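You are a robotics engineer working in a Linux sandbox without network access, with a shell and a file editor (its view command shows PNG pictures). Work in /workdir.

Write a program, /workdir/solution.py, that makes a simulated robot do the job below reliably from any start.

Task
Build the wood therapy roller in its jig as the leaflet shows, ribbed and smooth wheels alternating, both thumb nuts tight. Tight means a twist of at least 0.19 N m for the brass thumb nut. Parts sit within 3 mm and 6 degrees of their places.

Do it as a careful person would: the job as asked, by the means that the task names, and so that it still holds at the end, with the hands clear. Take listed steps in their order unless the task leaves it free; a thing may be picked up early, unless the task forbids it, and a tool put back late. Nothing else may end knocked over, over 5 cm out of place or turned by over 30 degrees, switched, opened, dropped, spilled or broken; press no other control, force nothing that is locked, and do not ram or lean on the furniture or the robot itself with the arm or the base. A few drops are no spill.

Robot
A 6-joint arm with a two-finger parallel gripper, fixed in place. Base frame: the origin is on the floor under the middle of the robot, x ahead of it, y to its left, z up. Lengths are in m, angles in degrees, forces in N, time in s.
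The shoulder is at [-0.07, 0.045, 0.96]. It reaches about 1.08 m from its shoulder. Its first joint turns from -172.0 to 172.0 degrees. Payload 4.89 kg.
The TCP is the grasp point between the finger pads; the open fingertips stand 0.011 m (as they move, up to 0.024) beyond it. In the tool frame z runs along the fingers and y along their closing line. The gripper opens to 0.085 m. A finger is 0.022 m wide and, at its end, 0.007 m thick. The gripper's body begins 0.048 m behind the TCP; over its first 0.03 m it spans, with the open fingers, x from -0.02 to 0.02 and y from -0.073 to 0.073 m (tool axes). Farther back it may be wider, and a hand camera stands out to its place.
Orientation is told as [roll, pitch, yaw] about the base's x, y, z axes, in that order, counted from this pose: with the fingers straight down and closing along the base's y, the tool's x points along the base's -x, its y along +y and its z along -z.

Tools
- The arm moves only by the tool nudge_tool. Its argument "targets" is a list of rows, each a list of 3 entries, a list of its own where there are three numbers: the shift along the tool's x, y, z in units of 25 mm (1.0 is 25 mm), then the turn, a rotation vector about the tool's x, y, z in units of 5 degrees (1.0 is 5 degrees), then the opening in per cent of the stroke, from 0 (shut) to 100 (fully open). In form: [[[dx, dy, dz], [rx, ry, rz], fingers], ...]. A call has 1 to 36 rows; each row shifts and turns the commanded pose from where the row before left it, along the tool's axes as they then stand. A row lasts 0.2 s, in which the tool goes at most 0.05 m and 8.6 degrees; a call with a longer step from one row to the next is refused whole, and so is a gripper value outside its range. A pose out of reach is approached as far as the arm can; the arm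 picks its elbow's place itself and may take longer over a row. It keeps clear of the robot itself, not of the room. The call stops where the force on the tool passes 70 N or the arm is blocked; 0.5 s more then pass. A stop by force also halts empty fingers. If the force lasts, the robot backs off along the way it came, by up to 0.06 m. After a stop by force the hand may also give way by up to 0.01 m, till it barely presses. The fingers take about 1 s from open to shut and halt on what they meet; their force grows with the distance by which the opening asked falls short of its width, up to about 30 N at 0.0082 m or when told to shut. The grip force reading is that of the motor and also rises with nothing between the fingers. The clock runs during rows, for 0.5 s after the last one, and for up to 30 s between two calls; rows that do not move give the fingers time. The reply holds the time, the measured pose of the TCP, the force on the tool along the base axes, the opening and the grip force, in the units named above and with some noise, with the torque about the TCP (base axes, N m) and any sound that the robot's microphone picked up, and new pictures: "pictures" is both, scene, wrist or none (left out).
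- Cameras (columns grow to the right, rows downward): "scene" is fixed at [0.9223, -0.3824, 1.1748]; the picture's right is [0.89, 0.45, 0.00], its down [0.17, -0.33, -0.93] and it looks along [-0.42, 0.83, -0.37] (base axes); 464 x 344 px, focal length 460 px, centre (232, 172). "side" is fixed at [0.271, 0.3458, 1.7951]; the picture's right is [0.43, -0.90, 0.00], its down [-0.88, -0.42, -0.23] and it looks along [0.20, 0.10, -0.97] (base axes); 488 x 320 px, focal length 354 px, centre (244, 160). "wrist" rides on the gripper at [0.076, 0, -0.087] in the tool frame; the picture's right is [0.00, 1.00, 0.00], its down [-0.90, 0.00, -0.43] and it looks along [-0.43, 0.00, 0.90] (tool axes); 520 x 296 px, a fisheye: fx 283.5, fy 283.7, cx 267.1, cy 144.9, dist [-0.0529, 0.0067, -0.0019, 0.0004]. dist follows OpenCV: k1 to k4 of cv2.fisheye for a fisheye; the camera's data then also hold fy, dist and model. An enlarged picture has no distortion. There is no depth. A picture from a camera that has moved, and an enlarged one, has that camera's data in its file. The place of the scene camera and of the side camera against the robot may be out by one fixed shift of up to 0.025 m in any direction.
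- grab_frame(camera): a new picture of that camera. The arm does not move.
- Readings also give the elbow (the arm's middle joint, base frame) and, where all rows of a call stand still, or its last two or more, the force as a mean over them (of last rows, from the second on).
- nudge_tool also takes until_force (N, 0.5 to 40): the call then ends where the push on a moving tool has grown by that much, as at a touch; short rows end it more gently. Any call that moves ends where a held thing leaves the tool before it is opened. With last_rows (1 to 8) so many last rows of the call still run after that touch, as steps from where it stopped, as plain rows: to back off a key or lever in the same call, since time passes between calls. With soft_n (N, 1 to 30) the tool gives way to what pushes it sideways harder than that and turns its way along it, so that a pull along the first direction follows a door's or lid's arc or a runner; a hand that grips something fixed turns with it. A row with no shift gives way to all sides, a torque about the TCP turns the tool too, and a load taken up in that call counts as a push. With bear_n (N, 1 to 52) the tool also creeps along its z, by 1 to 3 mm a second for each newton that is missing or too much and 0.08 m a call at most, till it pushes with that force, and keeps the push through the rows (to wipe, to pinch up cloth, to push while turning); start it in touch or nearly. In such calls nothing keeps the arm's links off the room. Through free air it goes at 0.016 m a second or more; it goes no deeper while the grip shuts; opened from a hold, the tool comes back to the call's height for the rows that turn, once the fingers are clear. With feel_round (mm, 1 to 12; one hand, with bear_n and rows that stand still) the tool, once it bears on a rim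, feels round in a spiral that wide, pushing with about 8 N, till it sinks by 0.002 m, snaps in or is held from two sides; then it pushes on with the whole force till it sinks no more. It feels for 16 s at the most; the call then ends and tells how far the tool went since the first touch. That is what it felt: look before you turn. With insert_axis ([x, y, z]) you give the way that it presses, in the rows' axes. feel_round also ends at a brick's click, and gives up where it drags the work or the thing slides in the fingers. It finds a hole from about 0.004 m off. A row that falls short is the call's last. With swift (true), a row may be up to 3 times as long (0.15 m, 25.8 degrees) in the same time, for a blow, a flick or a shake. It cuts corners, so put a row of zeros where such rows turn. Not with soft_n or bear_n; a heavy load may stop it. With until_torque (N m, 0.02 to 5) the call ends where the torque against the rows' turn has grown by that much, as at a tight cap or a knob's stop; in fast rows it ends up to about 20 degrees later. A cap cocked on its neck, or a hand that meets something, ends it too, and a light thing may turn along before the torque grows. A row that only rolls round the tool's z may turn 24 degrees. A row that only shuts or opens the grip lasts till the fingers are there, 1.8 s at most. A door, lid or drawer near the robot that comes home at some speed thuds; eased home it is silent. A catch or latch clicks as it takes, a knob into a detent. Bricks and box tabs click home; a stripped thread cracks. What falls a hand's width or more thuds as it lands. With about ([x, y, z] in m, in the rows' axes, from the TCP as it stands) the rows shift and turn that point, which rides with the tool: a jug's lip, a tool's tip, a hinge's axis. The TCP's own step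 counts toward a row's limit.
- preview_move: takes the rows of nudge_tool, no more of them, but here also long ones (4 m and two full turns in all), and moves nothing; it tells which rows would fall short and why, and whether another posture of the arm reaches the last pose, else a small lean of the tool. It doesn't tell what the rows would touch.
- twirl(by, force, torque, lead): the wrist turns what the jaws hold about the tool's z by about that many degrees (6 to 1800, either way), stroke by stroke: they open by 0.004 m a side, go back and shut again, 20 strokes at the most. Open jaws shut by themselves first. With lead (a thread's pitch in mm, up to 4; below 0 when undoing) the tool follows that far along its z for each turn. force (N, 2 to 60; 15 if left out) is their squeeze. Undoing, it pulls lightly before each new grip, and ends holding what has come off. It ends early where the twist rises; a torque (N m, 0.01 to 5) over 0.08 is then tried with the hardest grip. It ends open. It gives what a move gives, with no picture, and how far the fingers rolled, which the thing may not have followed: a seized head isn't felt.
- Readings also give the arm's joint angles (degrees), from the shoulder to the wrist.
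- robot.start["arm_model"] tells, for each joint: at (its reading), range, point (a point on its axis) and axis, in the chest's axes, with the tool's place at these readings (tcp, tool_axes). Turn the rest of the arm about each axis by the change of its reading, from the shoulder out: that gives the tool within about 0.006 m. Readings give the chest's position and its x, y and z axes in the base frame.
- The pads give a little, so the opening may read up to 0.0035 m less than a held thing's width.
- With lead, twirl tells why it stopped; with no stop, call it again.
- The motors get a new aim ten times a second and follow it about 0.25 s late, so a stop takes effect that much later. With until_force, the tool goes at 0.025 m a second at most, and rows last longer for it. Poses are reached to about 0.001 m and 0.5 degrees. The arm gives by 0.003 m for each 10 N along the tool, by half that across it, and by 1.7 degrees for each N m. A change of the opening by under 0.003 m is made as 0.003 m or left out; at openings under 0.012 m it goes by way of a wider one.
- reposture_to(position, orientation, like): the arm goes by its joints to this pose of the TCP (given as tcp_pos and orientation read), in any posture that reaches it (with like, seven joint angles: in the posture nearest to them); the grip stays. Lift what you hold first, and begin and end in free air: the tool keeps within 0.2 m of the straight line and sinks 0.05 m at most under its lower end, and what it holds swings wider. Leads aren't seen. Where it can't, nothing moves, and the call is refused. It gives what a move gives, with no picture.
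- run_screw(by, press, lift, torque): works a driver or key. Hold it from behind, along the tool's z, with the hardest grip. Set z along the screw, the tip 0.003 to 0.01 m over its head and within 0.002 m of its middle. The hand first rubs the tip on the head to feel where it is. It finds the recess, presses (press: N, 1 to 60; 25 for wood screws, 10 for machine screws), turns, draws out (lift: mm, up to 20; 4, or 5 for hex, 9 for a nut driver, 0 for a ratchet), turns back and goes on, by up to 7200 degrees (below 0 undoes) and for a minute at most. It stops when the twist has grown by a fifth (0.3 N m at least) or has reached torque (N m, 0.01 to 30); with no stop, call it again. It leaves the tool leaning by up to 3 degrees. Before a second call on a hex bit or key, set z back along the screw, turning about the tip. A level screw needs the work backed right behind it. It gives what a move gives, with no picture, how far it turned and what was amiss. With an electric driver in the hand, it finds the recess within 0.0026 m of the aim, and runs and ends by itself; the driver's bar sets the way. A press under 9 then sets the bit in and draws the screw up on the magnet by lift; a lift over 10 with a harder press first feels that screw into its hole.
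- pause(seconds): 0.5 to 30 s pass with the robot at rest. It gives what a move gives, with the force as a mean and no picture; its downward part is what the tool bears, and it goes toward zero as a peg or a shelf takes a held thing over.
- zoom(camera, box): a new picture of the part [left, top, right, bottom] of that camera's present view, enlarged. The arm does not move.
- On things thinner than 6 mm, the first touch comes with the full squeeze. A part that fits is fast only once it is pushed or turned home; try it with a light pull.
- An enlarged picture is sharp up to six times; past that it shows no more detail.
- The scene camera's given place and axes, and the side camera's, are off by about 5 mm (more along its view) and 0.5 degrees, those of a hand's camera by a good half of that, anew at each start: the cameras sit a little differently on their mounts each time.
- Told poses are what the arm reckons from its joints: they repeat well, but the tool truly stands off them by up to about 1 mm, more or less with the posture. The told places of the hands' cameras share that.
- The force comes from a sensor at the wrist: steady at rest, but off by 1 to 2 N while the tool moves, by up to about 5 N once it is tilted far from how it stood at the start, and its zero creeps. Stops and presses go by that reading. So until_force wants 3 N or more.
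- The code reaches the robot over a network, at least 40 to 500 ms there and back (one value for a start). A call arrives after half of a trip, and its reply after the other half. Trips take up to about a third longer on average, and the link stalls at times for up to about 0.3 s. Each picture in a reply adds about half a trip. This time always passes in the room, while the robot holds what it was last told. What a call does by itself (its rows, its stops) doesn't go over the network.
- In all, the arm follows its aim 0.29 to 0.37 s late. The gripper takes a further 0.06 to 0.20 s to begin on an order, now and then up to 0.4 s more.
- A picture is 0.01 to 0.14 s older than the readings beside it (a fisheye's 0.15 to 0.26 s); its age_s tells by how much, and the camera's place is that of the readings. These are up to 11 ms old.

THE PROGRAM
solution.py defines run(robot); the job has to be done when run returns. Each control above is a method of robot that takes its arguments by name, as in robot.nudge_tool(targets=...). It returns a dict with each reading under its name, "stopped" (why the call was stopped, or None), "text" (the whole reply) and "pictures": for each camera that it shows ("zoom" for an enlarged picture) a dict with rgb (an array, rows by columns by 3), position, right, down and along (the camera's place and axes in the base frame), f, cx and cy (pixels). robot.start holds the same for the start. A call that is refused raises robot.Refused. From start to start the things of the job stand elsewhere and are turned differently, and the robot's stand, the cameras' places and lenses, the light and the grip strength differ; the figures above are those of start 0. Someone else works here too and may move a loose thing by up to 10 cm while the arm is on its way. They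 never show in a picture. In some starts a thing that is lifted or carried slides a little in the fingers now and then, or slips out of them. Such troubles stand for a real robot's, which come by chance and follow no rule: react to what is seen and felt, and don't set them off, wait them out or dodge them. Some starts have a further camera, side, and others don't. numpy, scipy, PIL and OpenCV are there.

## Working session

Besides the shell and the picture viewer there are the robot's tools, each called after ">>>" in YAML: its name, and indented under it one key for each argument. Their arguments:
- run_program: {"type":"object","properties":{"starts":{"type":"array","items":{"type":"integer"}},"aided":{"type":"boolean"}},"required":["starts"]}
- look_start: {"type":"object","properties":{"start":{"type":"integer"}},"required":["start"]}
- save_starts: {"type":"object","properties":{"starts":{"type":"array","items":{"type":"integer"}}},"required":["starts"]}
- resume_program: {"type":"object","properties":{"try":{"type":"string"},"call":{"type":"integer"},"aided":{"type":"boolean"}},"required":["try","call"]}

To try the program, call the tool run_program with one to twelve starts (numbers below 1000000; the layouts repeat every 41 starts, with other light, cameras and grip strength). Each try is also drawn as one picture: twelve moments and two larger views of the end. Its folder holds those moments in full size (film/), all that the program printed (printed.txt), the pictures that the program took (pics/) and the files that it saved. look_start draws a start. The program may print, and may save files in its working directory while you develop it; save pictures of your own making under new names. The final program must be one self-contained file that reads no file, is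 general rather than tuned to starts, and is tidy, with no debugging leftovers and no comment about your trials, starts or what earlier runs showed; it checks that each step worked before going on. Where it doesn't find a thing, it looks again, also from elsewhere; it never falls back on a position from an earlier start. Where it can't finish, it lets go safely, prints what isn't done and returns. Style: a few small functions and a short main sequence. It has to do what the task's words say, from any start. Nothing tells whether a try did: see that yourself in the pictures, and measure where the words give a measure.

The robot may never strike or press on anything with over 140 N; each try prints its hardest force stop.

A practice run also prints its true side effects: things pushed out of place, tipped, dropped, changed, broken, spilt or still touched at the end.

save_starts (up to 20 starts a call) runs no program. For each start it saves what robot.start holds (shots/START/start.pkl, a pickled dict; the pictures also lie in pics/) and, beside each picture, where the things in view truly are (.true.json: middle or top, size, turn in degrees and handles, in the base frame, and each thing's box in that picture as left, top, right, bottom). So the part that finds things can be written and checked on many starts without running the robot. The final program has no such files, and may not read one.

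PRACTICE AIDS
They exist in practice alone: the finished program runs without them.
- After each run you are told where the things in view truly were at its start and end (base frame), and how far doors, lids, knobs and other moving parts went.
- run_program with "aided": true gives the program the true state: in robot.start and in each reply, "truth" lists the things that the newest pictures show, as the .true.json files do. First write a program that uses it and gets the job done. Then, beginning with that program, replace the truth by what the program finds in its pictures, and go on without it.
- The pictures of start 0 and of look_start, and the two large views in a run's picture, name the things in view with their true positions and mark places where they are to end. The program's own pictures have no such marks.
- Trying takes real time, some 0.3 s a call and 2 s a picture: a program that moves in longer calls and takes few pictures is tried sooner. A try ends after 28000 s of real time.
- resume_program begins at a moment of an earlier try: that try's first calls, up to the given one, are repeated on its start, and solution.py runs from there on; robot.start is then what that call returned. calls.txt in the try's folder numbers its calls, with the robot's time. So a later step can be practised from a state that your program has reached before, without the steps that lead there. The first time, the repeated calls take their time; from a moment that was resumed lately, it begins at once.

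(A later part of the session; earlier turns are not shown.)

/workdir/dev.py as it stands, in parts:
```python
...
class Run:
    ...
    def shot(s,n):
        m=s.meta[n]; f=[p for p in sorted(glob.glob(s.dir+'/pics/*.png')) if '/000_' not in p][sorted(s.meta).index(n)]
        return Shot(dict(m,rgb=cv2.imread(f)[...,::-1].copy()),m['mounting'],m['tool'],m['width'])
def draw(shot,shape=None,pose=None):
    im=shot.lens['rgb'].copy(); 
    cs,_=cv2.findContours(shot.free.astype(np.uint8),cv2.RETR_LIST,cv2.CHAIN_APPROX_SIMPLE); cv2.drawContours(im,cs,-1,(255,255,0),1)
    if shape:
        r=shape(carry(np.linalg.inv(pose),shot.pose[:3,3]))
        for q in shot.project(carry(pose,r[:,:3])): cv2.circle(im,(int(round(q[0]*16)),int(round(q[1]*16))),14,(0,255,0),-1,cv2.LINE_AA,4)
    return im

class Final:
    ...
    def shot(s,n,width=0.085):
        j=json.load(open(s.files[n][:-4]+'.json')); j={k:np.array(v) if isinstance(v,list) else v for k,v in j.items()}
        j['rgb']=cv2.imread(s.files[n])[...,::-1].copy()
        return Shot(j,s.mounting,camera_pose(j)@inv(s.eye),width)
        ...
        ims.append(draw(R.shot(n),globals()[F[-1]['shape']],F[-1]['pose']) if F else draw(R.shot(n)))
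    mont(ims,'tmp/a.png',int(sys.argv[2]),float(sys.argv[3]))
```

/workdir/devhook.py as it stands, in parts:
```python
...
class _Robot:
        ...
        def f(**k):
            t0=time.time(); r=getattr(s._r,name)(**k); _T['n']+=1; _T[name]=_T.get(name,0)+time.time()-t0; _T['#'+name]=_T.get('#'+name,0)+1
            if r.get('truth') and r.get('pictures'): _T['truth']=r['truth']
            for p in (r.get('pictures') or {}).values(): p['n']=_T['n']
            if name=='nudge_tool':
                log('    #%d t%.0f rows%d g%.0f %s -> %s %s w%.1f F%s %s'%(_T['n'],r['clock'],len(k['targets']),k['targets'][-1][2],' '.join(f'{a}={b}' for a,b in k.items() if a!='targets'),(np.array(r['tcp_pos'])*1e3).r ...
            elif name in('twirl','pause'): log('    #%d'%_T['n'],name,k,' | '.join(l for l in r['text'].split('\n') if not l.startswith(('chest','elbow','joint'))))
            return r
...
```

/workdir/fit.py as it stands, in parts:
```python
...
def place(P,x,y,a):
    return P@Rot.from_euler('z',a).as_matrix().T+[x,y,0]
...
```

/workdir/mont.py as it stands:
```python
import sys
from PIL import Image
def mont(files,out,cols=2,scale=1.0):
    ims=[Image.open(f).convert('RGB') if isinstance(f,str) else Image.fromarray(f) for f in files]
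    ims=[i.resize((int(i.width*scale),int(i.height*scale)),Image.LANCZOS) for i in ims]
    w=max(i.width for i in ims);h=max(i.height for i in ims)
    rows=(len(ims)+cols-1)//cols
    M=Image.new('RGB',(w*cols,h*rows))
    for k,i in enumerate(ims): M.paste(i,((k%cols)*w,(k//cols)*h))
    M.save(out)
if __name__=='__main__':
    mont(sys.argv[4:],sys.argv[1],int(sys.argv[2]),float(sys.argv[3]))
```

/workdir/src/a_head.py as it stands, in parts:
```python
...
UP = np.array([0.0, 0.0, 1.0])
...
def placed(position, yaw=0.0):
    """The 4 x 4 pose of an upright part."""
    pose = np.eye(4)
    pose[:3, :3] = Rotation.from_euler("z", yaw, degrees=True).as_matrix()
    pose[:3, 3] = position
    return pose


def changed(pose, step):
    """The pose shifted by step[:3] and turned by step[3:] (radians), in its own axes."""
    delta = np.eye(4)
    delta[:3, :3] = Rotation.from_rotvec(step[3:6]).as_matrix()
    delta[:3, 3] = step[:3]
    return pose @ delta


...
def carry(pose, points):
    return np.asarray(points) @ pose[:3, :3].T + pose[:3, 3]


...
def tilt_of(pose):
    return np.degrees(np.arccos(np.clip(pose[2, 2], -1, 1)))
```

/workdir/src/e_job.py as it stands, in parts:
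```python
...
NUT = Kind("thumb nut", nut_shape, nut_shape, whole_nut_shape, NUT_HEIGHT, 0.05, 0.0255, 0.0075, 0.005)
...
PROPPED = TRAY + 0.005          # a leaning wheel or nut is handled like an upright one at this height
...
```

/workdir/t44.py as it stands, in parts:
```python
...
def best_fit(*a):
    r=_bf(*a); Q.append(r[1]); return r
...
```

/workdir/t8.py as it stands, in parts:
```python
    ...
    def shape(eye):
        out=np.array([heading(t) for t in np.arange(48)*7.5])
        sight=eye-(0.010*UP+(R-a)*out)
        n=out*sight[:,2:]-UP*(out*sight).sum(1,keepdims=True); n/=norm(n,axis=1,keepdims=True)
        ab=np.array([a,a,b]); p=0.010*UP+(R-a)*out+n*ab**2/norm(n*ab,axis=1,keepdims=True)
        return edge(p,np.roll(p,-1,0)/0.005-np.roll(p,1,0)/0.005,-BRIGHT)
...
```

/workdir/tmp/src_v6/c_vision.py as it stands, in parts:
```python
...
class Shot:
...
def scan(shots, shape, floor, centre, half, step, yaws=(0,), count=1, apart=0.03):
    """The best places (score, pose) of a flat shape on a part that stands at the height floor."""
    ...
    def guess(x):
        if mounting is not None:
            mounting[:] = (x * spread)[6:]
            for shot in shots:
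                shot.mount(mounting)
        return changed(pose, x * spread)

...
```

>>> run_program:
  starts: [36,38,40]
  aided: true

```text
start 36: the program ran to its end; ended at 453 s after 256 calls; force stops 0; side effects: none; picture: runs/033_start36/film.png
truly, at the start (base frame, m): roller jig middle [0.631, 0.445, 0.751], turned -118.0 degrees; roller frame middle [0.764, 0.274, 0.805], turned 36.0 degrees; side bar middle [0.802, 0.221, 0.751], turned 36.0 degrees; ribbed pale wheel middle [0.37, 0.624, 0.754], turned -45.0 degrees; smooth dark wheel middle [0.265, 0.624, 0.754], turned -45.0 degrees; ribbed pale wheel middle [0.422, 0.781, 0.754], turned -45.0 degrees; smooth dark wheel middle [0.422, 0.677, 0.754], turned -45.0 degrees; ribbed pale wheel middle [0.37, 0.52, 0.754], turned -45.0 degrees; smooth dark wheel middle [0.567, 0.755, 0.75], turned 172.0 degrees; ribbed pale wheel middle [0.317, 0.572, 0.754], turned -45.0 degrees; smooth dark wheel middle [0.37, 0.729, 0.754], turned -45.0 degrees; ribbed pale wheel middle [0.503, 0.659, 0.754], turned 81.0 degrees; smooth dark wheel middle [0.317, 0.677, 0.754], turned -45.0 degrees; ribbed pale wheel middle [0.474, 0.729, 0.754], turned -45.0 degrees; smooth dark wheel middle [0.422, 0.572, 0.754], turned -45.0 degrees; brass thumb nut middle [0.803, 0.152, 0.751], turned -54.0 degrees
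truly, at the end (base frame, m): roller jig middle [0.631, 0.445, 0.751], turned -118.0 degrees; roller frame middle [0.631, 0.445, 0.816], turned 62.0 degrees; side bar middle [0.802, 0.221, 0.751], turned 36.0 degrees; ribbed pale wheel middle [0.37, 0.624, 0.754], turned -45.0 degrees; smooth dark wheel middle [0.265, 0.624, 0.754], turned -45.0 degrees; ribbed pale wheel middle [0.422, 0.781, 0.754], turned -45.0 degrees; smooth dark wheel middle [0.422, 0.677, 0.754], turned -45.0 degrees; ribbed pale wheel middle [0.37, 0.52, 0.754], turned -45.0 degrees; smooth dark wheel middle [0.567, 0.755, 0.75], turned 172.0 degrees; ribbed pale wheel middle [0.317, 0.572, 0.754], turned -45.0 degrees; smooth dark wheel middle [0.37, 0.729, 0.754], turned -45.0 degrees; ribbed pale wheel middle [0.503, 0.659, 0.754], turned 81.0 degrees; smooth dark wheel middle [0.317, 0.677, 0.754], turned -45.0 degrees; ribbed pale wheel middle [0.474, 0.729, 0.754], turned -45.0 degrees; smooth dark wheel middle [0.422, 0.572, 0.754], turned -45.0 degrees; brass thumb nut middle [0.647, 0.222, 0.755], turned -26.0 degrees
TEST failed no thumb nut is to be seen

start 38: the program ran to its end; ended at 383 s after 211 calls; force stops 0; side effects: none; picture: runs/033_start38/film.png
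truly, at the start (base frame, m): roller jig middle [0.509, 0.482, 0.751], turned 52.0 degrees; roller frame middle [0.695, 0.36, 0.805], turned 27.0 degrees; side bar middle [0.725, 0.303, 0.751], turned 27.0 degrees; ribbed pale wheel middle [0.334, 0.66, 0.754], turned -45.0 degrees; smooth dark wheel middle [0.23, 0.66, 0.754], turned -45.0 degrees; ribbed pale wheel middle [0.386, 0.817, 0.754], turned -45.0 degrees; smooth dark wheel middle [0.387, 0.712, 0.754], turned -45.0 degrees; ribbed pale wheel middle [0.334, 0.555, 0.754], turned -45.0 degrees; smooth dark wheel middle [0.489, 0.829, 0.75], turned -45.0 degrees; ribbed pale wheel middle [0.295, 0.607, 0.754], turned -30.0 degrees; smooth dark wheel middle [0.334, 0.765, 0.754], turned -45.0 degrees; ribbed pale wheel middle [0.439, 0.66, 0.754], turned -45.0 degrees; smooth dark wheel middle [0.282, 0.712, 0.754], turned -45.0 degrees; ribbed pale wheel middle [0.452, 0.765, 0.754], turned 68.0 degrees; smooth dark wheel middle [0.387, 0.608, 0.754], turned -45.0 degrees; brass thumb nut middle [0.716, 0.235, 0.751], turned -63.0 degrees
truly, at the end (base frame, m): roller jig middle [0.509, 0.482, 0.751], turned 52.0 degrees; roller frame middle [0.51, 0.483, 0.816], turned -129.0 degrees; side bar middle [0.725, 0.303, 0.751], turned 27.0 degrees; ribbed pale wheel middle [0.334, 0.66, 0.754], turned -45.0 degrees; smooth dark wheel middle [0.23, 0.66, 0.754], turned -45.0 degrees; ribbed pale wheel middle [0.386, 0.817, 0.754], turned -45.0 degrees; smooth dark wheel middle [0.387, 0.712, 0.754], turned -45.0 degrees; ribbed pale wheel middle [0.334, 0.555, 0.754], turned -45.0 degrees; smooth dark wheel middle [0.489, 0.829, 0.75], turned -45.0 degrees; ribbed pale wheel middle [0.295, 0.607,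 0.754], turned -30.0 degrees; smooth dark wheel middle [0.334, 0.765, 0.754], turned -45.0 degrees; ribbed pale wheel middle [0.439, 0.66, 0.754], turned -45.0 degrees; smooth dark wheel middle [0.282, 0.712, 0.754], turned -45.0 degrees; ribbed pale wheel middle [0.452, 0.765, 0.754], turned 68.0 degrees; smooth dark wheel middle [0.387, 0.608, 0.754], turned -45.0 degrees; brass thumb nut middle [0.585, 0.302, 0.756], turned -22.0 degrees
TEST failed no thumb nut is to be seen

start 40: the program ran to its end; ended at 1149 s after 505 calls; force stops 0; side effects: wr nut on the floor; picture: runs/033_start40/film.png
truly, at the start (base frame, m): roller jig middle [0.587, 0.44, 0.751], turned 40.0 degrees; roller frame middle [0.683, 0.301, 0.805], turned 55.0 degrees; side bar middle [0.736, 0.264, 0.751], turned 55.0 degrees; ribbed pale wheel middle [0.37, 0.625, 0.754], turned -45.0 degrees; smooth dark wheel middle [0.249, 0.627, 0.754], turned 159.0 degrees; ribbed pale wheel middle [0.422, 0.782, 0.754], turned -45.0 degrees; smooth dark wheel middle [0.481, 0.72, 0.754], turned 10.0 degrees; ribbed pale wheel middle [0.37, 0.52, 0.754], turned -45.0 degrees; smooth dark wheel middle [0.527, 0.677, 0.754], turned -45.0 degrees; ribbed pale wheel middle [0.317, 0.572, 0.754], turned -45.0 degrees; smooth dark wheel middle [0.38, 0.728, 0.754], turned -180.0 degrees; ribbed pale wheel middle [0.474, 0.625, 0.754], turned -45.0 degrees; smooth dark wheel middle [0.314, 0.666, 0.754], turned 85.0 degrees; ribbed pale wheel middle [0.531, 0.803, 0.75], turned 16.0 degrees; smooth dark wheel middle [0.422, 0.572, 0.754], turned -45.0 degrees; brass thumb nut middle [0.76, 0.199, 0.751], turned -35.0 degrees
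truly, at the end (base frame, m): roller jig middle [0.587, 0.44, 0.751], turned 40.0 degrees; roller frame middle [0.587, 0.44, 0.816], turned 40.0 degrees; side bar middle [0.736, 0.264, 0.751], turned 55.0 degrees; ribbed pale wheel middle [0.37, 0.625, 0.754], turned -45.0 degrees; smooth dark wheel middle [0.249, 0.627, 0.754], turned 159.0 degrees; ribbed pale wheel middle [0.422, 0.782, 0.754], turned -45.0 degrees; smooth dark wheel middle [0.481, 0.72, 0.754], turned 10.0 degrees; ribbed pale wheel middle [0.37, 0.52, 0.754], turned -45.0 degrees; smooth dark wheel middle [0.527, 0.677, 0.754], turned -45.0 degrees; ribbed pale wheel middle [0.317, 0.572, 0.754], turned -45.0 degrees; smooth dark wheel middle [0.38, 0.728, 0.754], turned -180.0 degrees; ribbed pale wheel middle [0.474, 0.625, 0.754], turned -45.0 degrees; smooth dark wheel middle [0.314, 0.666, 0.754], turned 85.0 degrees; ribbed pale wheel middle [0.531, 0.803, 0.75], turned 16.0 degrees; smooth dark wheel middle [0.422, 0.572, 0.754], turned -45.0 degrees; brass thumb nut middle [0.528, 0.079, 0.007], turned 21.0 degrees
TEST failed no thumb nut is to be seen
```

```bash
cd /workdir; cp -rl runs/033* keep/; for s in 36 38 40; do echo == $s; awk '/^TEST placed/{f=1} f' runs/033_start$s/log.txt | grep -v "^    #\|paleness\|ribbing\|^survey" | cut -c1-170 | head -28; done
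```

```text
== 36
TEST placed -0.007727843828792626
   candidates [(867, 199)]
   candidates [(868, 198)]
   candidates [(651, 225), (867, 199)]
  fit match nut_shape [178] [649.7 223.8 742.8 y-0.0 t0.0] q0.38 step [-0.8 -1.5 -0.2] true brass thumb nut d=[2.7 1.8] dz=5.8 yaw-26 tilt52
  fit match nut_shape [178] [646.5 222.5 738.0 y0.0 t0.0] q0.49 step [ 1.1 -0.1 -5. ] true brass thumb nut d=[-0.5  0.5] dz=1.0 yaw-26 tilt52
   leaning_pose None
   is_kind False
   is_kind False
   candidates [(651, 225), (868, 199), (898, 704)]
  fit match nut_shape [196] [649.9 223.7 743.1 y0.0 t0.0] q0.35 step [-0.7 -1.7  0.1] true brass thumb nut d=[2.9 1.7] dz=6.1 yaw-26 tilt52
  fit match nut_shape [196] [647.3 220.7 745.0 y-0.0 t0.0] q0.49 step [-0.5  0.2  2. ] true brass thumb nut d=[ 0.3 -1.3] dz=8.0 yaw-26 tilt52
   leaning_pose None
   is_kind False
   is_kind False
  fit match nut_shape [214] [898.7 702.9 743.9 y-0.0 t0.0] q0.12 step [ 0.7 -1.1  0.9] true smooth dark wheel d=[331.7 -52.1] dz=3.9 yaw172 tilt0
  fit match nut_shape [214] [868.9 735.3 742.8 y0.0 t0.0] q0.28 step [-0.7  0.1 -0.2] true smooth dark wheel d=[301.9 -19.7] dz=2.8 yaw172 tilt0
   leaning_pose None
   is_kind False
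   is_kind False
   candidates [(651, 225), (868, 198), (421, 571), (421, 676)]
  fit match nut_shape [232] [650.1 224.1 742.2 y-0.0 t0.0] q0.38 step [-0.5 -1.2 -0.8] true brass thumb nut d=[3.1 2.1] dz=5.2 yaw-26 tilt52
  fit match nut_shape [232] [646.5 222.6 738.1 y0.0 t0.0] q0.51 step [ 1.1  0.1 -4.9] true brass thumb nut d=[-0.5  0.6] dz=1.1 yaw-26 tilt52
   leaning_pose None
   is_kind False
   is_kind False
  fit match nut_shape [234] [421.2 569.8 742.4 y-0.0 t0.0] q0.25 step [ 0.2 -1.2 -0.6] true smooth dark wheel d=[-0.8 -2.2] dz=-1.6 yaw-45 tilt0
  fit match nut_shape [234] [421.1 569.7 742.8 y0.0 t0.0] q0.25 step [-0.3 -0.1 -0.2] true smooth dark wheel d=[-0.9 -2.3] dz=-1.2 yaw-45 tilt0
== 38
TEST placed -0.008258200457478018
   candidates [(787, 271), (772, 820)]
  fit match nut_shape [84] [772.3 820.0 743.1 y-0.0 t0.0] q0.26 step [0.3 0.  0.1] true smooth dark wheel d=[283.3  -9. ] dz=3.1 yaw-45 tilt0
  fit match nut_shape [84] [778.2 796.2 745.2 y0.0 t0.0] q0.47 step [-2.2 -1.4  2.2] true smooth dark wheel d=[289.2 -32.8] dz=5.2 yaw-45 tilt0
   leaning_pose None
   is_kind False
   is_kind False
   candidates [(788, 271)]
   candidates [(590, 305), (787, 271), (794, 810)]
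  fit match nut_shape [118] [587.8 303.9 746.5 y0.0 t0.0] q0.41 step [-1.7 -1.4  3.5] true brass thumb nut d=[2.8 1.9] dz=9.5 yaw-22 tilt52
  fit match nut_shape [118] [585.6 303.3 740.1 y0.0 t0.0] q0.46 step [ 0.4 -0.  -2.9] true brass thumb nut d=[0.6 1.3] dz=3.1 yaw-22 tilt52
   leaning_pose None
   is_kind False
   is_kind False
  fit match nut_shape [136] [794.4 811.0 742.3 y0.0 t0.0] q0.17 step [ 0.4  1.  -0.7] true smooth dark wheel d=[305.4 -18. ] dz=2.3 yaw-45 tilt0
  fit match nut_shape [136] [775.5 808.9 743.2 y0.0 t0.0] q0.60 step [-0.1 -0.3  0.2] true smooth dark wheel d=[286.5 -20.1] dz=3.2 yaw-45 tilt0
   leaning_pose None
   is_kind False
   is_kind False
   candidates [(590, 305), (788, 271), (772, 821)]
  fit match nut_shape [154] [588.2 304.2 744.0 y0.0 t0.0] q0.40 step [-1.4 -1.1  1. ] true brass thumb nut d=[3.2 2.2] dz=7.0 yaw-22 tilt52
  fit match nut_shape [154] [585.3 302.6 743.4 y-0.0 t0.0] q0.51 step [ 0.9 -0.3  0.4] true brass thumb nut d=[0.3 0.6] dz=6.4 yaw-22 tilt52
   leaning_pose None
   is_kind False
   is_kind False
  fit match nut_shape [171] [771.4 820.7 743.0 y-0.0 t0.0] q0.29 step [-0.6 -0.3  0. ] true smooth dark wheel d=[282.4  -8.3] dz=3.0 yaw-45 tilt0
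  fit match nut_shape [171] [779.9 798.5 741.5 y-0.0 t0.0] q0.50 step [ 0.7  1.5 -1.5] true smooth dark wheel d=[290.9 -30.5] dz=1.5 yaw-45 tilt0
   leaning_pose None
== 40
TEST placed -0.007294811303447143
   candidates [(806, 265)]
   candidates [(806, 265)]
   candidates [(806, 264)]
   candidates [(806, 264)]
   candidates [(806, 265), (516, 142), (249, 626), (380, 728), (540, 44)]
  fit match nut_shape [133] [514.9 141.6 744.3 y0.0 t0.0] q0.61 step [-0.6 -0.2  1.3] true side bar d=[-221.1 -122.4] dz=0.3 yaw55 tilt0
  fit match nut_shape [133] [521.0 164.5 741.6 y-0.0 t0.0] q0.62 step [ 0.2  0.4 -1.4] true side bar d=[-215.   -99.5] dz=-2.4 yaw55 tilt0
   leaning_pose [518.6 141.1 750.1 y-111.8 t11.2]
   is_kind True
recover
  fit jig_in_place jig_shape [150] [586.7 439.6 739.9 y40.0 t0.0] q0.76 step [-0.  -0.1 -0.1] true roller jig d=[-0.3 -0.4] dz=-0.1 yaw40 tilt0
  fit measure_frame tips_shape [160, 162] [587.1 440.0 755.5 y40.0 t0.3] q0.80 step [ 0.5 -0.1  0.5] true roller frame d=[ 0.1 -0. ] dz=0.5 yaw40 tilt0
   candidates [(806, 264)]
   candidates [(806, 265)]
   candidates [(806, 265)]
   candidates [(806, 265)]
   candidates [(806, 265), (516, 142), (314, 666), (380, 728), (539, 44), (248, 626)]
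  fit match nut_shape [228] [516.5 142.0 738.7 y-0.0 t0.0] q0.70 step [ 0.9  0.3 -4.3] true side bar d=[-219.5 -122. ] dz=-5.3 yaw55 tilt0
  fit match nut_shape [228] [520.9 163.0 742.9 y0.0 t0.0] q0.62 step [-0.3  0.  -0.1] true side bar d=[-215.1 -101. ] dz=-1.1 yaw55 tilt0
   outline_share 0.67
   leaning_pose [519.2 141.0 749.4 y-110.5 t10.8]
   is_kind True
recover
  fit jig_in_place jig_shape [245] [586.8 439.4 740.1 y39.9 t0.0] q0.77 step [-0.1 -0.4  0.1] true roller jig d=[-0.2 -0.6] dz=0.1 yaw40 tilt0
  fit measure_frame tips_shape [255, 257] [587.1 439.8 755.7 y40.0 t0.3] q0.83 step [ 0.3 -0.2  0.7] true roller frame d=[ 0.1 -0.2] dz=0.7 yaw40 tilt0
   candidates [(806, 264)]
   candidates [(806, 265)]
```

View /workdir/runs/033_start40/film.png

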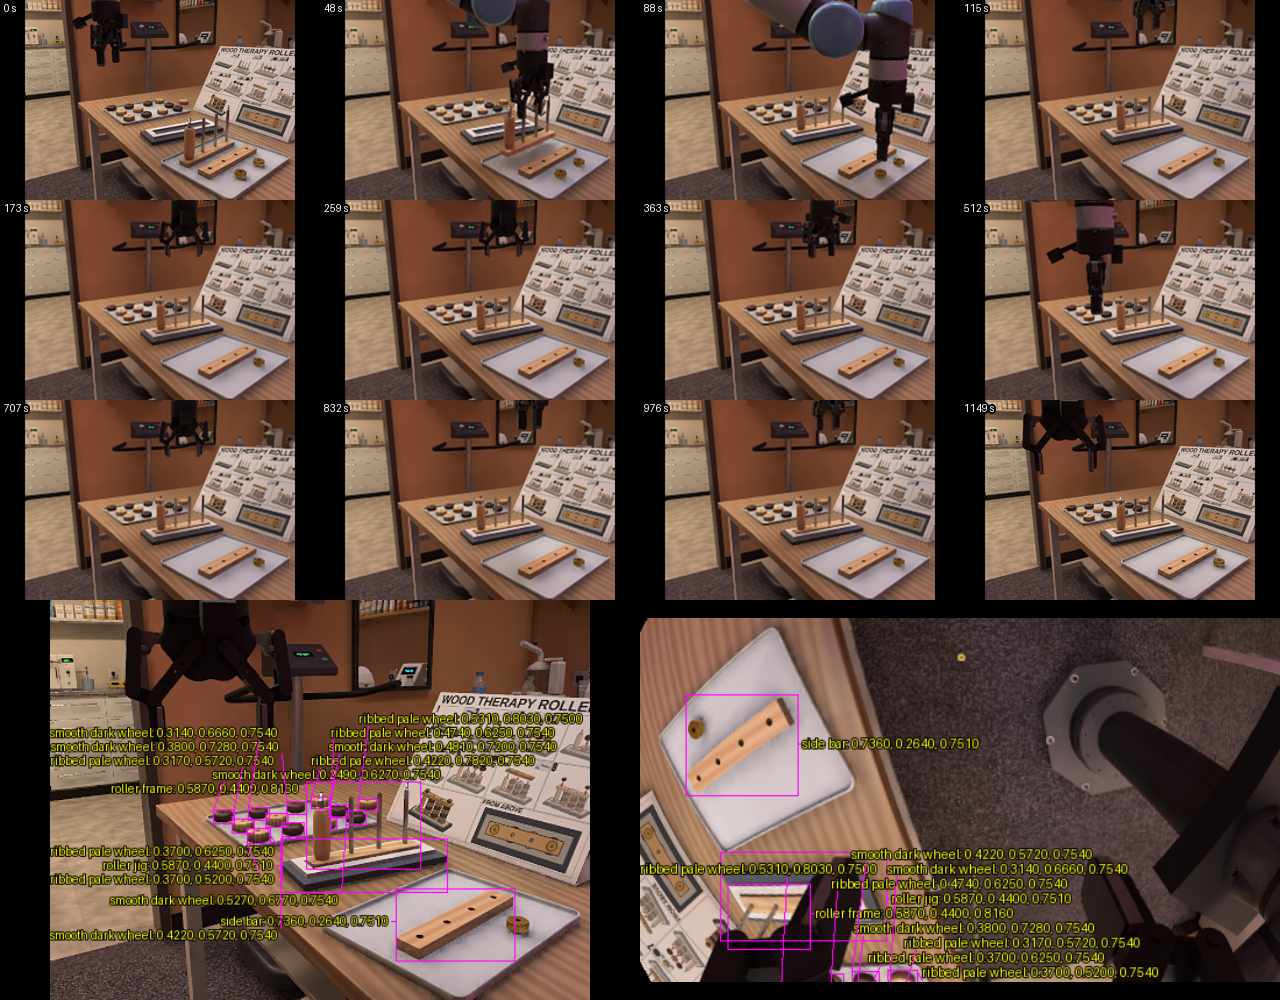

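```bash
cd /workdir && cat > t48.py <<'E'
from dev import *
ims=[]
for name,ns in (('033_start36',(178,196,232)),('033_start38',(118,154))):
    R=Run(name)
    for n in ns:
        x=[f for f in R.fits if f['n']==[n]][0]; s=R.shot(n); guess=x['prior']; kind=NUT
        t=[t for t in x['truth'] if 'nut' in t['name']][0]
        pivot=placed(kind.shape()[0,2]*UP)
        places=[placed([*guess[:2,3],PROPPED])]
        places+=[place for _,place in scan([s],kind.shape,PROPPED,guess[:2,3],0.036,0.0006,count=2,apart=0.01) if norm((place-guess)[:2,3])<0.018][:1]
        for tl,sp in (((18,40),(3,3,1,15,15,8)),((20,45),(3,3,3,15,15,8))):
            seeds=[changed(place@pivot@placed(0,yaw),[0,0,0,np.radians(tilt),0,0])@inv(pivot) for place,tilt,yaw in product(places,tl,range(0,360,50))]
            p,q=best_fit([s],kind.whole,seeds,sp,0.003)
            print(name,n,tl,round(q,2),round(tilt_of(p)),(carry(p,0.0075*UP)-t['centre'])*1e3,np.degrees(np.arctan2(p[1,2],p[0,2])).round())
        ims.append(draw(s,kind.whole,p))
mont(ims,'tmp/a.png',5,0.5)
E
python t48.py
```

```text
033_start36 178 (18, 40) 0.63 49 [-0.47 -1.96  4.22] 45.0
033_start36 178 (20, 45) 0.87 53 [-1.89 -1.51  5.32] 36.0
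033_start36 196 (18, 40) 0.58 47 [-0.14 -1.95  4.02] 45.0
033_start36 196 (20, 45) 0.84 53 [-1.52 -1.51  4.61] 36.0
033_start36 232 (18, 40) 0.53 28 [-0.91 -5.83  2.41] 90.0
033_start36 232 (20, 45) 0.86 53 [-1.79 -1.37  5.44] 36.0
033_start38 118 (18, 40) 0.58 10 [0.87 0.83 2.02] -130.0
033_start38 118 (20, 45) 0.84 52 [-0.13 -0.37 -0.02] 28.0
033_start38 154 (18, 40) 0.57 38 [-0.14 -1.15  2.91] 41.0
033_start38 154 (20, 45) 0.86 52 [-0.29 -0.58  0.6 ] 28.0
```

View /workdir/tmp/a.png

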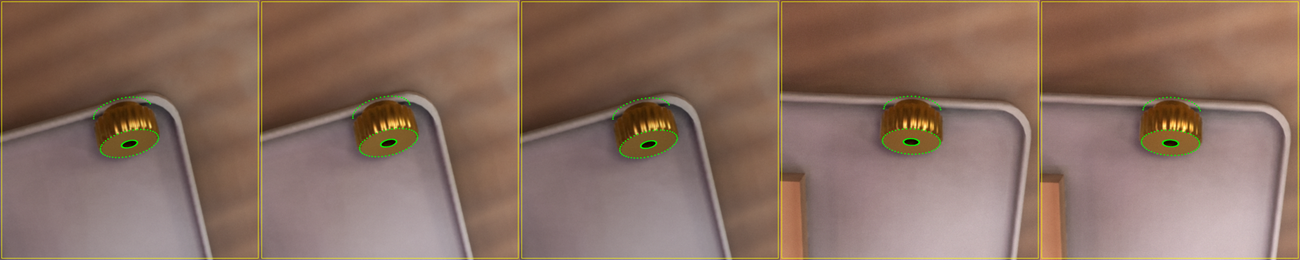

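```bash
cd /workdir && ls && cat build.sh && wc -l src/* && cat src/a_head.py src/b_models.py
```

```text
__pycache__
build.sh
dev.py
devhook.py
ed.py
explib.py
fit.py
keep
lean.py
lg.sh
m1.py
margins.py
mk_insp.py
mont.py
pics
rep.py
runs
shots
slide.py
solution.py
src
start0
t1.py
t10.py
t11.py
t12.py
t13.py
t14.py
t15.py
t16.py
t17.py
t18.py
t19.py
t2.py
t20.py
t21.py
t22.py
t23.py
t24.py
t25.py
t26.py
t27.py
t28.py
t29.py
t3.py
t30.py
t31.py
t32.py
t33.py
t4.py
t40.py
t41.py
t42.py
t43.py
t44.py
t45.py
t46.py
t47.py
t48.py
t5.py
t6.py
t7.py
t8.py
t9.py
tmp
vis.py
x1.py
x10.py
x11.py
x12.py
x13.py
x14.py
x15.py
x2.py
x3.py
x4.py
x5.py
x6.py
x7.py
x8.py
x9.py
#!/bin/bash
cd /workdir
if [ "$1" = final ]; then cat src/[a-z]_*.py > solution.py; else cat src/[a-z]_*.py $1 devhook.py > solution.py; fi
python -m py_compile solution.py && wc -l solution.py
   78 src/a_head.py
  120 src/b_models.py
  235 src/c_vision.py
  133 src/d_arm.py
  562 src/e_job.py
 1128 total
"""Builds the wood therapy roller in its jig: frame, four layers of wheels, side bar, thumb nuts.

Every part is found with the wrist camera by matching its edges to a model of its shape. The
camera's mounting is calibrated on the jig, and each carried part is measured again in the
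fingers just before it goes into its place.
"""
from contextlib import suppress
from dataclasses import dataclass
from itertools import product

import cv2
import numpy as np
from numpy.linalg import inv, norm
from scipy.ndimage import maximum_filter
from scipy.optimize import least_squares
from scipy.spatial.transform import Rotation, Slerp

# The bench and the parts, in metres. A part's origin is the middle of its underside.
BENCH, TRAY, TRAY_RIM = 0.740, 0.744, 0.752
JIG_FLOOR, JIG_RIM = 0.015, 0.023
BAR_LENGTH, BAR_WIDTH, BAR_HEIGHT = 0.200, 0.034, 0.014
ROD_X = (-0.078, -0.026, 0.026, 0.078)          # the first rod carries the handle
ROD_TOP = (0.121, 0.108, 0.108, 0.121)
HANDLE_TOP = 0.0945
WHEEL_HEIGHT, NUT_HEIGHT = 0.020, 0.015
NUT_SEAT = HANDLE_TOP + BAR_HEIGHT

UP = np.array([0.0, 0.0, 1.0])


class Failed(Exception):
    """A step went wrong, and is worth another try."""


class Hopeless(Exception):
    """The job cannot be finished."""


# ---------------------------------------------------------------- geometry

def heading(yaw):
    return np.array([np.cos(np.radians(yaw)), np.sin(np.radians(yaw)), 0.0])


def nearest(angle, to, period=360):
    return (angle - to + period / 2) % period - period / 2 + to


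def placed(position, yaw=0.0):
    """The 4 x 4 pose of an upright part."""
    pose = np.eye(4)
    pose[:3, :3] = Rotation.from_euler("z", yaw, degrees=True).as_matrix()
    pose[:3, 3] = position
    return pose


def changed(pose, step):
    """The pose shifted by step[:3] and turned by step[3:] (radians), in its own axes."""
    delta = np.eye(4)
    delta[:3, :3] = Rotation.from_rotvec(step[3:6]).as_matrix()
    delta[:3, 3] = step[:3]
    return pose @ delta


def raised(pose, height):
    return placed(height * UP) @ pose


def carry(pose, points):
    return np.asarray(points) @ pose[:3, :3].T + pose[:3, 3]


def yaw_of(pose):
    return np.degrees(np.arctan2(pose[1, 0], pose[0, 0]))


def tilt_of(pose):
    return np.degrees(np.arccos(np.clip(pose[2, 2], -1, 1)))


# ---------------------------------------------------------------- shapes
# A shape gives, for an eye in the part's axes, rows of: a point of an edge, the edge's direction
# (the part lies to its left), and how the log colour inside exceeds that outside (zero: any way).

BRIGHT, WOOD, ANY = np.full(3, 0.58), np.array([1.4, 0.0, -1.4]), np.zeros(3)


def edge(points, direction, look):
    return np.hstack(np.broadcast_arrays(points, direction, look))


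def circle(x, z, radius, look, count=32):
    outward = np.array([heading(a) for a in np.arange(count) * 360 / count])
    return edge([x, 0, z] + radius * outward, np.cross(UP, outward), look)


def outline(length, width, top, look, eye=None, rounding=0.0):
    """A box's upper edges; seen from an eye, the foot of each side that faces it instead."""
    rows = []
    for side in range(4):
        outward, along = heading(90 * side), heading(90 * side + 90)
        depth, span = (length, width) if side % 2 == 0 else (width, length)
        middle = outward * depth / 2 + top * UP
        if eye is not None:
            ahead, height = (eye - middle) @ outward, eye[2] - top
            normal = (outward * height - UP * ahead) / np.hypot(ahead, height)
            middle[2] = rounding if ahead > 0 else top - rounding
            middle += rounding * (normal - outward)
        steps = np.linspace(-1, 1, int(span / 0.006) + 4)[:, None] * (span / 2 - 0.003 - 2 * rounding)
        rows.append(edge(middle + steps * along, along, look))
    return np.vstack(rows)


def flanks(x, bottom, top, radius, look, eye):
    """The two sides of an upright rod."""
    across = np.cross(UP, eye - [x, 0, 0])
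    across /= max(norm(across), 1e-9)
    axis = [x, 0, 0] + np.linspace(bottom, top, 4 + int((top - bottom) / 0.007))[:, None] * UP
    return np.vstack([edge(axis + side * radius * across, side * UP, look) for side in (1, -1)])


def jig_shape(eye=None):
    return np.vstack([outline(0.236, 0.068, JIG_RIM, BRIGHT), outline(0.202, 0.036, JIG_RIM, -BRIGHT)])


def bar_shape(eye=None):
    holes = [circle(x, BAR_HEIGHT, 0.0046, -BRIGHT, 24) for x in ROD_X]
    return np.vstack([outline(BAR_LENGTH, BAR_WIDTH, BAR_HEIGHT, ANY, eye), *holes])


def wooden_base_shape(eye=None):
    return outline(BAR_LENGTH, BAR_WIDTH, BAR_HEIGHT, WOOD, eye, 0.0025)


def base_shape(eye=None):
    return outline(BAR_LENGTH, BAR_WIDTH, BAR_HEIGHT, ANY, eye, 0.0025)


def stud_shape(eye, x=0.0):
    return np.vstack([circle(x, ROD_TOP[0], 0.0021, ANY, 12), flanks(x, 0.110, 0.120, 0.0029, ANY, eye)])


def tips_shape(eye):
    studs = [stud_shape(eye, x) for x in ROD_X[::3]]
    return np.vstack([*studs, *(circle(x, ROD_TOP[1], 0.0028, ANY, 12) for x in ROD_X[1:3])])


def uprights_shape(eye):
    rods = [flanks(x, 0.022, 0.104, 0.004, ANY, eye) for x in ROD_X[1:]]
    handle = [flanks(ROD_X[0], 0.035, 0.076, 0.014, ANY, eye), circle(ROD_X[0], HANDLE_TOP, 0.0066, ANY, 16)]
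    return np.vstack([tips_shape(eye), *rods, *handle])


def frame_shape(eye):
    return np.vstack([base_shape(eye), uprights_shape(eye)])


def bore_shape(eye=None):
    return circle(0, WHEEL_HEIGHT, 0.0045, -BRIGHT, 48)


def smooth_shape(eye=None):
    """The silhouette of a wheel with a rounded rim; without an eye, its widest circle."""
    rows = circle(0, WHEEL_HEIGHT / 2, 0.0215, -BRIGHT, 48)
    if eye is not None:
        outward, rim = np.cross(rows[:, 3:6], UP), np.array([0.005, 0.005, 0.010])
        cores = rows[:, :3] - rim * outward
        normals = np.cross(rows[:, 3:6], eye - cores) * rim
        rows[:, :3] = cores + rim * normals / norm(normals, axis=1, keepdims=True)
        rows[:, 3:6] = np.roll(rows[:, :3], -1, 0) - np.roll(rows[:, :3], 1, 0)
    return rows


def whole_smooth_shape(eye):
    return np.vstack([smooth_shape(eye), bore_shape()])


def whole_ribbed_shape(eye):
    """The bore and the flanks of the ribs: their feet where they face the eye, else their tops."""
    corners = np.array([heading(k * 11.25) * (0.0225, 0.0188)[k % 2] for k in range(32)])
    along = np.roll(corners, -1, 0) - corners
    rows = np.vstack([edge(corners + share * along, along / norm(along[0]), ANY) for share in (0.35, 0.65)])
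    rows[:, 2] = np.where(rows[:, :3] @ eye > norm(rows[:, :3], axis=1) ** 2, 0.003, WHEEL_HEIGHT - 0.003)
    return np.vstack([rows, bore_shape()[::2]])


def wheel_shape(eye=None):
    rims = [circle(0, WHEEL_HEIGHT, radius, ANY, 16) for radius in (0.019, 0.0205, 0.022)]
    return np.vstack([bore_shape(), *rims])


def nut_shape(eye=None):
    return np.vstack([circle(0, NUT_HEIGHT, 0.00325, ANY), circle(0, NUT_HEIGHT, 0.0119, ANY, 48)])


def whole_nut_shape(eye):
    foot = circle(0, 0.001, 0.0119, ANY, 48)
    return np.vstack([nut_shape(), foot[foot[:, :3] @ eye > 0.0119 ** 2 + 0.001 * eye[2]]])
```

```bash
cd /workdir && cat src/c_vision.py
```

```text
# ---------------------------------------------------------------- seeing

def sample(image, pixels):
    flat = pixels.reshape(pixels.shape[0], -1, 2).astype(np.float32)
    return cv2.remap(image, flat[..., 0], flat[..., 1], cv2.INTER_LINEAR).reshape(*pixels.shape[:-1], -1)


def camera_pose(picture):
    pose = np.eye(4)
    pose[:3] = np.column_stack([picture[key] for key in ("right", "down", "along", "position")])
    return pose


def project(lens, camera, points):
    x, y, z = np.moveaxis((points - camera[:3, 3]) @ camera[:3, :3], -1, 0)
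    scale = 1 / np.maximum(z, 1e-3)
    if "dist" in lens:
        radius = np.maximum(np.hypot(x, y), 1e-9)
        angle = np.arctan2(radius, z)
        scale = angle * np.polyval([*lens["dist"][::-1], 1], angle ** 2) / radius
    return np.stack([lens["f"] * x * scale + lens["cx"] - 0.5,
                     lens.get("fy", lens["f"]) * y * scale + lens["cy"] - 0.5], -1)


class Shot:
    """A wrist picture, with the camera's corrected pose and a mask of what the fingers leave free."""

    def __init__(self, picture, mounting, tool, width):
        self.lens, self.tool = picture, tool
        self.mount(mounting)
        self.colour = cv2.GaussianBlur(np.log(picture["rgb"].astype(np.float32) + 12), (0, 0), 0.9)
        self.free = np.zeros(self.colour.shape[:2], np.float32)
        self.free[3:-3, 3:-3] = 1
        gap, tip = width / 2 - 0.001, finger_length(width)
        for side in (1, -1):
            self.hide(tool, (-0.013, 0.013), (side * gap, side * (gap + 0.011)), (-0.02, tip + 0.001))
            self.hide(tool, (-0.017, 0.017), (side * gap, side * (gap + 0.034)), (-0.05, tip - 0.034))

    def hide(self, pose, *spans):
        """Masks what lies behind a box, given by its spans along the pose's axes."""
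        corners = self.project(carry(pose, list(product(*spans))))
        cv2.fillConvexPoly(self.free, cv2.convexHull(np.round(corners).astype(np.int32)), 0)

    def mount(self, mounting):
        self.pose = changed(camera_pose(self.lens), mounting)

    def project(self, points):
        return project(self.lens, self.pose, points)

    def colour_at(self, points):
        return sample(self.colour, self.project(points))

    def sees(self, points):
        return sample(self.free, self.project(points))[..., 0] > 0.99


def finger_length(width):
    """How far the fingertips stand beyond the TCP at this opening."""
    return np.sqrt(0.057 ** 2 - (width / 2 - 0.005) ** 2) - 0.0328


def grid(centre, half, step, z):
    offsets = np.arange(-round(half / step), round(half / step) + 1) * step
    x, y = np.meshgrid(centre[0] + offsets, centre[1] + offsets)
    return np.stack([x, y, np.full_like(x, z)], -1)


def slopes(shot, points):
    """The colour's slopes along x and y over a level grid of points, zero where it is hidden."""
    pixels = shot.project(points)
    middle = len(points) // 2
    spacing = norm(pixels[middle, middle + 1] - pixels[middle, middle])
    source = cv2.GaussianBlur(shot.colour, (0, 0), spacing / 2) if spacing > 1.5 else shot.colour
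    flat = sample(source, pixels)
    free = cv2.erode((sample(shot.free, pixels)[..., 0] > 0.99).astype(np.float32), np.ones((3, 3)))
    return [cv2.Sobel(flat, -1, *axis) * free[..., None] / 4 for axis in ((1, 0), (0, 1))], free


def scan(shots, shape, floor, centre, half, step, yaws=(0,), count=1, apart=0.03):
    """The best places (score, pose) of a flat shape on a part that stands at the height floor."""
    rows = shape()
    look = rows[np.abs(rows[:, 6]).argmax(), 6:]
    sign = np.sign(rows[:, 6:] @ look)
    points = grid(centre, half, step, floor + rows[0, 2])
    fields, seen = 0, 0
    for shot in shots:
        (gx, gy), free = slopes(shot, points)
        power = (gx ** 2 + gy ** 2).sum(2) + 0.15 ** 2
        size = np.sqrt((gx @ look) ** 2 + (gy @ look) ** 2 + 0.12 ** 2)
        fields = fields + np.array([(gx ** 2 - gy ** 2).sum(2) / power, 2 * (gx * gy).sum(2) / power,
                                    gx @ look / size, gy @ look / size], np.float32)
        seen = seen + free
    fields /= np.maximum(seen, 1)
    span = int(norm(rows[:, :2], axis=1).max() / step) + 2
    best, turn = np.full(points.shape[:2], -1.0), np.zeros(points.shape[:2])
    for yaw in yaws:
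        cells = np.round(carry(placed([0, 0, 0], yaw), rows[:, :3]) / step).astype(int) + span
        inward = np.arctan2(rows[:, 4], rows[:, 3]) + np.radians(yaw + 90)
        weights = [(sign == 0) * np.cos(2 * inward), (sign == 0) * np.sin(2 * inward),
                   sign * np.cos(inward), sign * np.sin(inward)]
        score = 0
        for field, weight in zip(fields, weights):
            if weight.any():
                kernel = np.zeros((2 * span + 1,) * 2, np.float32)
                np.add.at(kernel, (cells[:, 1], cells[:, 0]), weight / len(rows))
                score = score + cv2.filter2D(field, -1, kernel, borderType=cv2.BORDER_CONSTANT)
        turn[score > best] = yaw
        best = np.maximum(best, score)
    peaks = np.argwhere((best == maximum_filter(best, int(apart / step) * 2 + 1)) & (best > 0.05))
    peaks = sorted(map(tuple, peaks), key=lambda cell: -best[cell])[:count]
    return [(best[cell], placed([*points[cell][:2], floor], turn[cell])) for cell in peaks]


def find_edges(shot, shape, pose, reach):
    """Looks across the shape's edges in the picture, as far as reach (m).

    Gives the model points that found an edge, those edges' pixels and normals, the size of a pixel
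    at each, and how many points were in view.
    """
    rows = shape(carry(inv(pose), shot.pose[:3, 3]))
    rows = rows[shot.sees(carry(pose, rows[:, :3]))]
    if not len(rows):
        return np.zeros((0, 3)), np.zeros((0, 2)), np.zeros((0, 2)), np.zeros(0), 0
    points = carry(pose, rows[:, :3])
    pixels = shot.project(points)
    along = shot.project(carry(pose, rows[:, :3] + 1e-4 * rows[:, 3:6])) - pixels
    normals = along[:, ::-1] * [-1, 1] / norm(along, axis=1, keepdims=True)
    size = norm(points - shot.pose[:3, 3], axis=1) / shot.lens["f"]
    limit = max(reach / np.median(size), 1.5)
    offsets = np.arange(-np.ceil(limit) - 1.5, np.ceil(limit) + 1.6, 0.5)
    profile = sample(shot.colour, pixels[:, None] + offsets[:, None] * normals[:, None])
    fall, offsets = profile[:, :-4] - profile[:, 4:], offsets[2:-2]
    strength = np.where(rows[:, 6:7] != 0, np.einsum("nkc,nc->nk", fall, rows[:, 6:]), norm(fall, axis=2))
    before, here, after = strength[:, :-2], strength[:, 1:-1], strength[:, 2:]
    merit = np.sqrt(np.maximum(here, 0)) * np.exp(-0.5 * (offsets[1:-1] / limit) ** 2)
    merit *= (here >= before) & (here >= after) & (here > 0.07)
    cell = np.arange(len(rows)), merit.argmax(1)
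    bend = np.minimum(before[cell] - 2 * here[cell] + after[cell], -1e-6)
    offset = offsets[1:-1][cell[1]] + 0.25 * (before[cell] - after[cell]) / bend
    hit = merit[cell] > 0
    return rows[hit, :3], (pixels + offset[:, None] * normals)[hit], normals[hit], size[hit], len(rows)


def misfit(shot, pose, edges):
    points, pixels, normals, size, _ = edges
    return ((shot.project(carry(pose, points)) - pixels) * normals).sum(1) * size


def fit(shots, shape, pose, spread, reach=0.003, mounting=None):
    """Refines a pose on the shape's edges; gives the pose and the share of its edges that are there.

    spread tells how far the pose may be off: x, y, z in mm, then three turns in degrees. With
    mounting, that array is refined as well, in place.
    """
    spread = np.array([*spread, *([4, 4, 5, 0.4, 0.4, 0.4] if mounting is not None else [])], float)
    spread *= np.resize([1e-3] * 3 + [np.pi / 180] * 3, len(spread))

    def guess(x):
        if mounting is not None:
            mounting[:] = (x * spread)[6:]
            for shot in shots:
                shot.mount(mounting)
        return changed(pose, x * spread)

    x = np.zeros(len(spread))
    for reach in np.geomspace(reach, 0.0006, 4):
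        found = [find_edges(shot, shape, guess(x), reach) for shot in shots]
        scales = [np.maximum(reach / 4, edges[3] / 2) for edges in found]

        def errors(x):
            now = guess(x)
            gaps = np.concatenate([misfit(s, now, e) / scale for s, e, scale in zip(shots, found, scales)])
            return np.concatenate([np.sign(gaps) * np.sqrt(np.log1p(gaps ** 2)), x])

        x = least_squares(errors, x, max_nfev=12).x
    best = guess(x)
    close = sum((np.abs(misfit(s, best, e)) < np.maximum(0.0004, 0.7 * e[3])).sum() for s, e in zip(shots, found))
    return best, close / max(sum(edges[4] for edges in found), len(shape(np.ones(3))) * 0.4)


def best_fit(shots, shape, guesses, spread, reach):
    return max((fit(shots, shape, guess, spread, reach) for guess in guesses), key=lambda found: found[1])


def ring(part, height, radius, count=32):
    return carry(part, circle(0, height, radius, ANY, count)[:, :3])


def colours(shots, points):
    """The log colours at these points, from each shot that shows nearly all of them."""
    return [shot.colour_at(points) for shot in shots if shot.sees(points).mean() > 0.8]


def paleness(shots, wheel):
    rings = colours(shots, ring(wheel, 0.019, 0.012))
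    return np.median(rings) if rings else 0.0


def warmth(colour):
    """How far red outweighs blue: much on wood, hardly on the trays and on the jig's rim."""
    return colour[..., 0] - colour[..., 2]


def ribbing(shots, wheel):
    """How strongly the colour round a wheel's rim swings with its sixteen ribs."""
    rims = np.array([ring(wheel, 0.016, radius, 96) for radius in (0.018, 0.0205)])
    swings = [norm(np.fft.rfft(seen, axis=1)[:, 16], axis=1).max() / 48 for seen in colours(shots, rims)]
    return max(swings, default=0.0)


def clutter(shots, part, width, yaws):
    """For each yaw of the hand, how much there is to see where its fingers would come down."""
    totals = np.zeros(len(yaws))
    points = grid(part[:2, 3], width / 2 + 0.03, 0.001, TRAY_RIM)
    offsets = points - part[:3, 3]
    for shot in shots:
        (gx, gy), _ = slopes(shot, points)
        edges = np.clip(np.sqrt(gx ** 2 + gy ** 2).max(2) - 0.06, 0, 0.2)
        for k, yaw in enumerate(yaws):
            along, across = np.abs(offsets @ heading(yaw)), np.abs(offsets @ heading(yaw + 90)) - width / 2
            totals[k] += edges[(along < 0.016) & (across > 0.005) & (across < 0.021)].sum()
    return totals / len(shots)


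def off_ground(shots, part, yaws, span, height, wooden):
    """For each yaw of the hand, how much of the room on its fingers' sides is not seen to be over the
    ground that the part lies on, be that the tray or the bench. span is counted from the part's middle."""
    patch = [[x, y, 0] for x in np.linspace(-0.013, 0.013, 9) for y in np.linspace(*span, 9)]
    points = np.array([[carry(placed([*part[:2, 3], height], yaw + side), patch) for side in (0, 180)] for yaw in yaws])
    on_bench = part[2, 3] < (BENCH + TRAY) / 2
    seen = np.array([shot.sees(points) for shot in shots])
    alike = np.array([(warmth(shot.colour_at(points)) > wooden) == on_bench for shot in shots])
    return ((seen.any(0) & ~(seen & alike).any(0)).mean(2) ** 2).sum(1)
```

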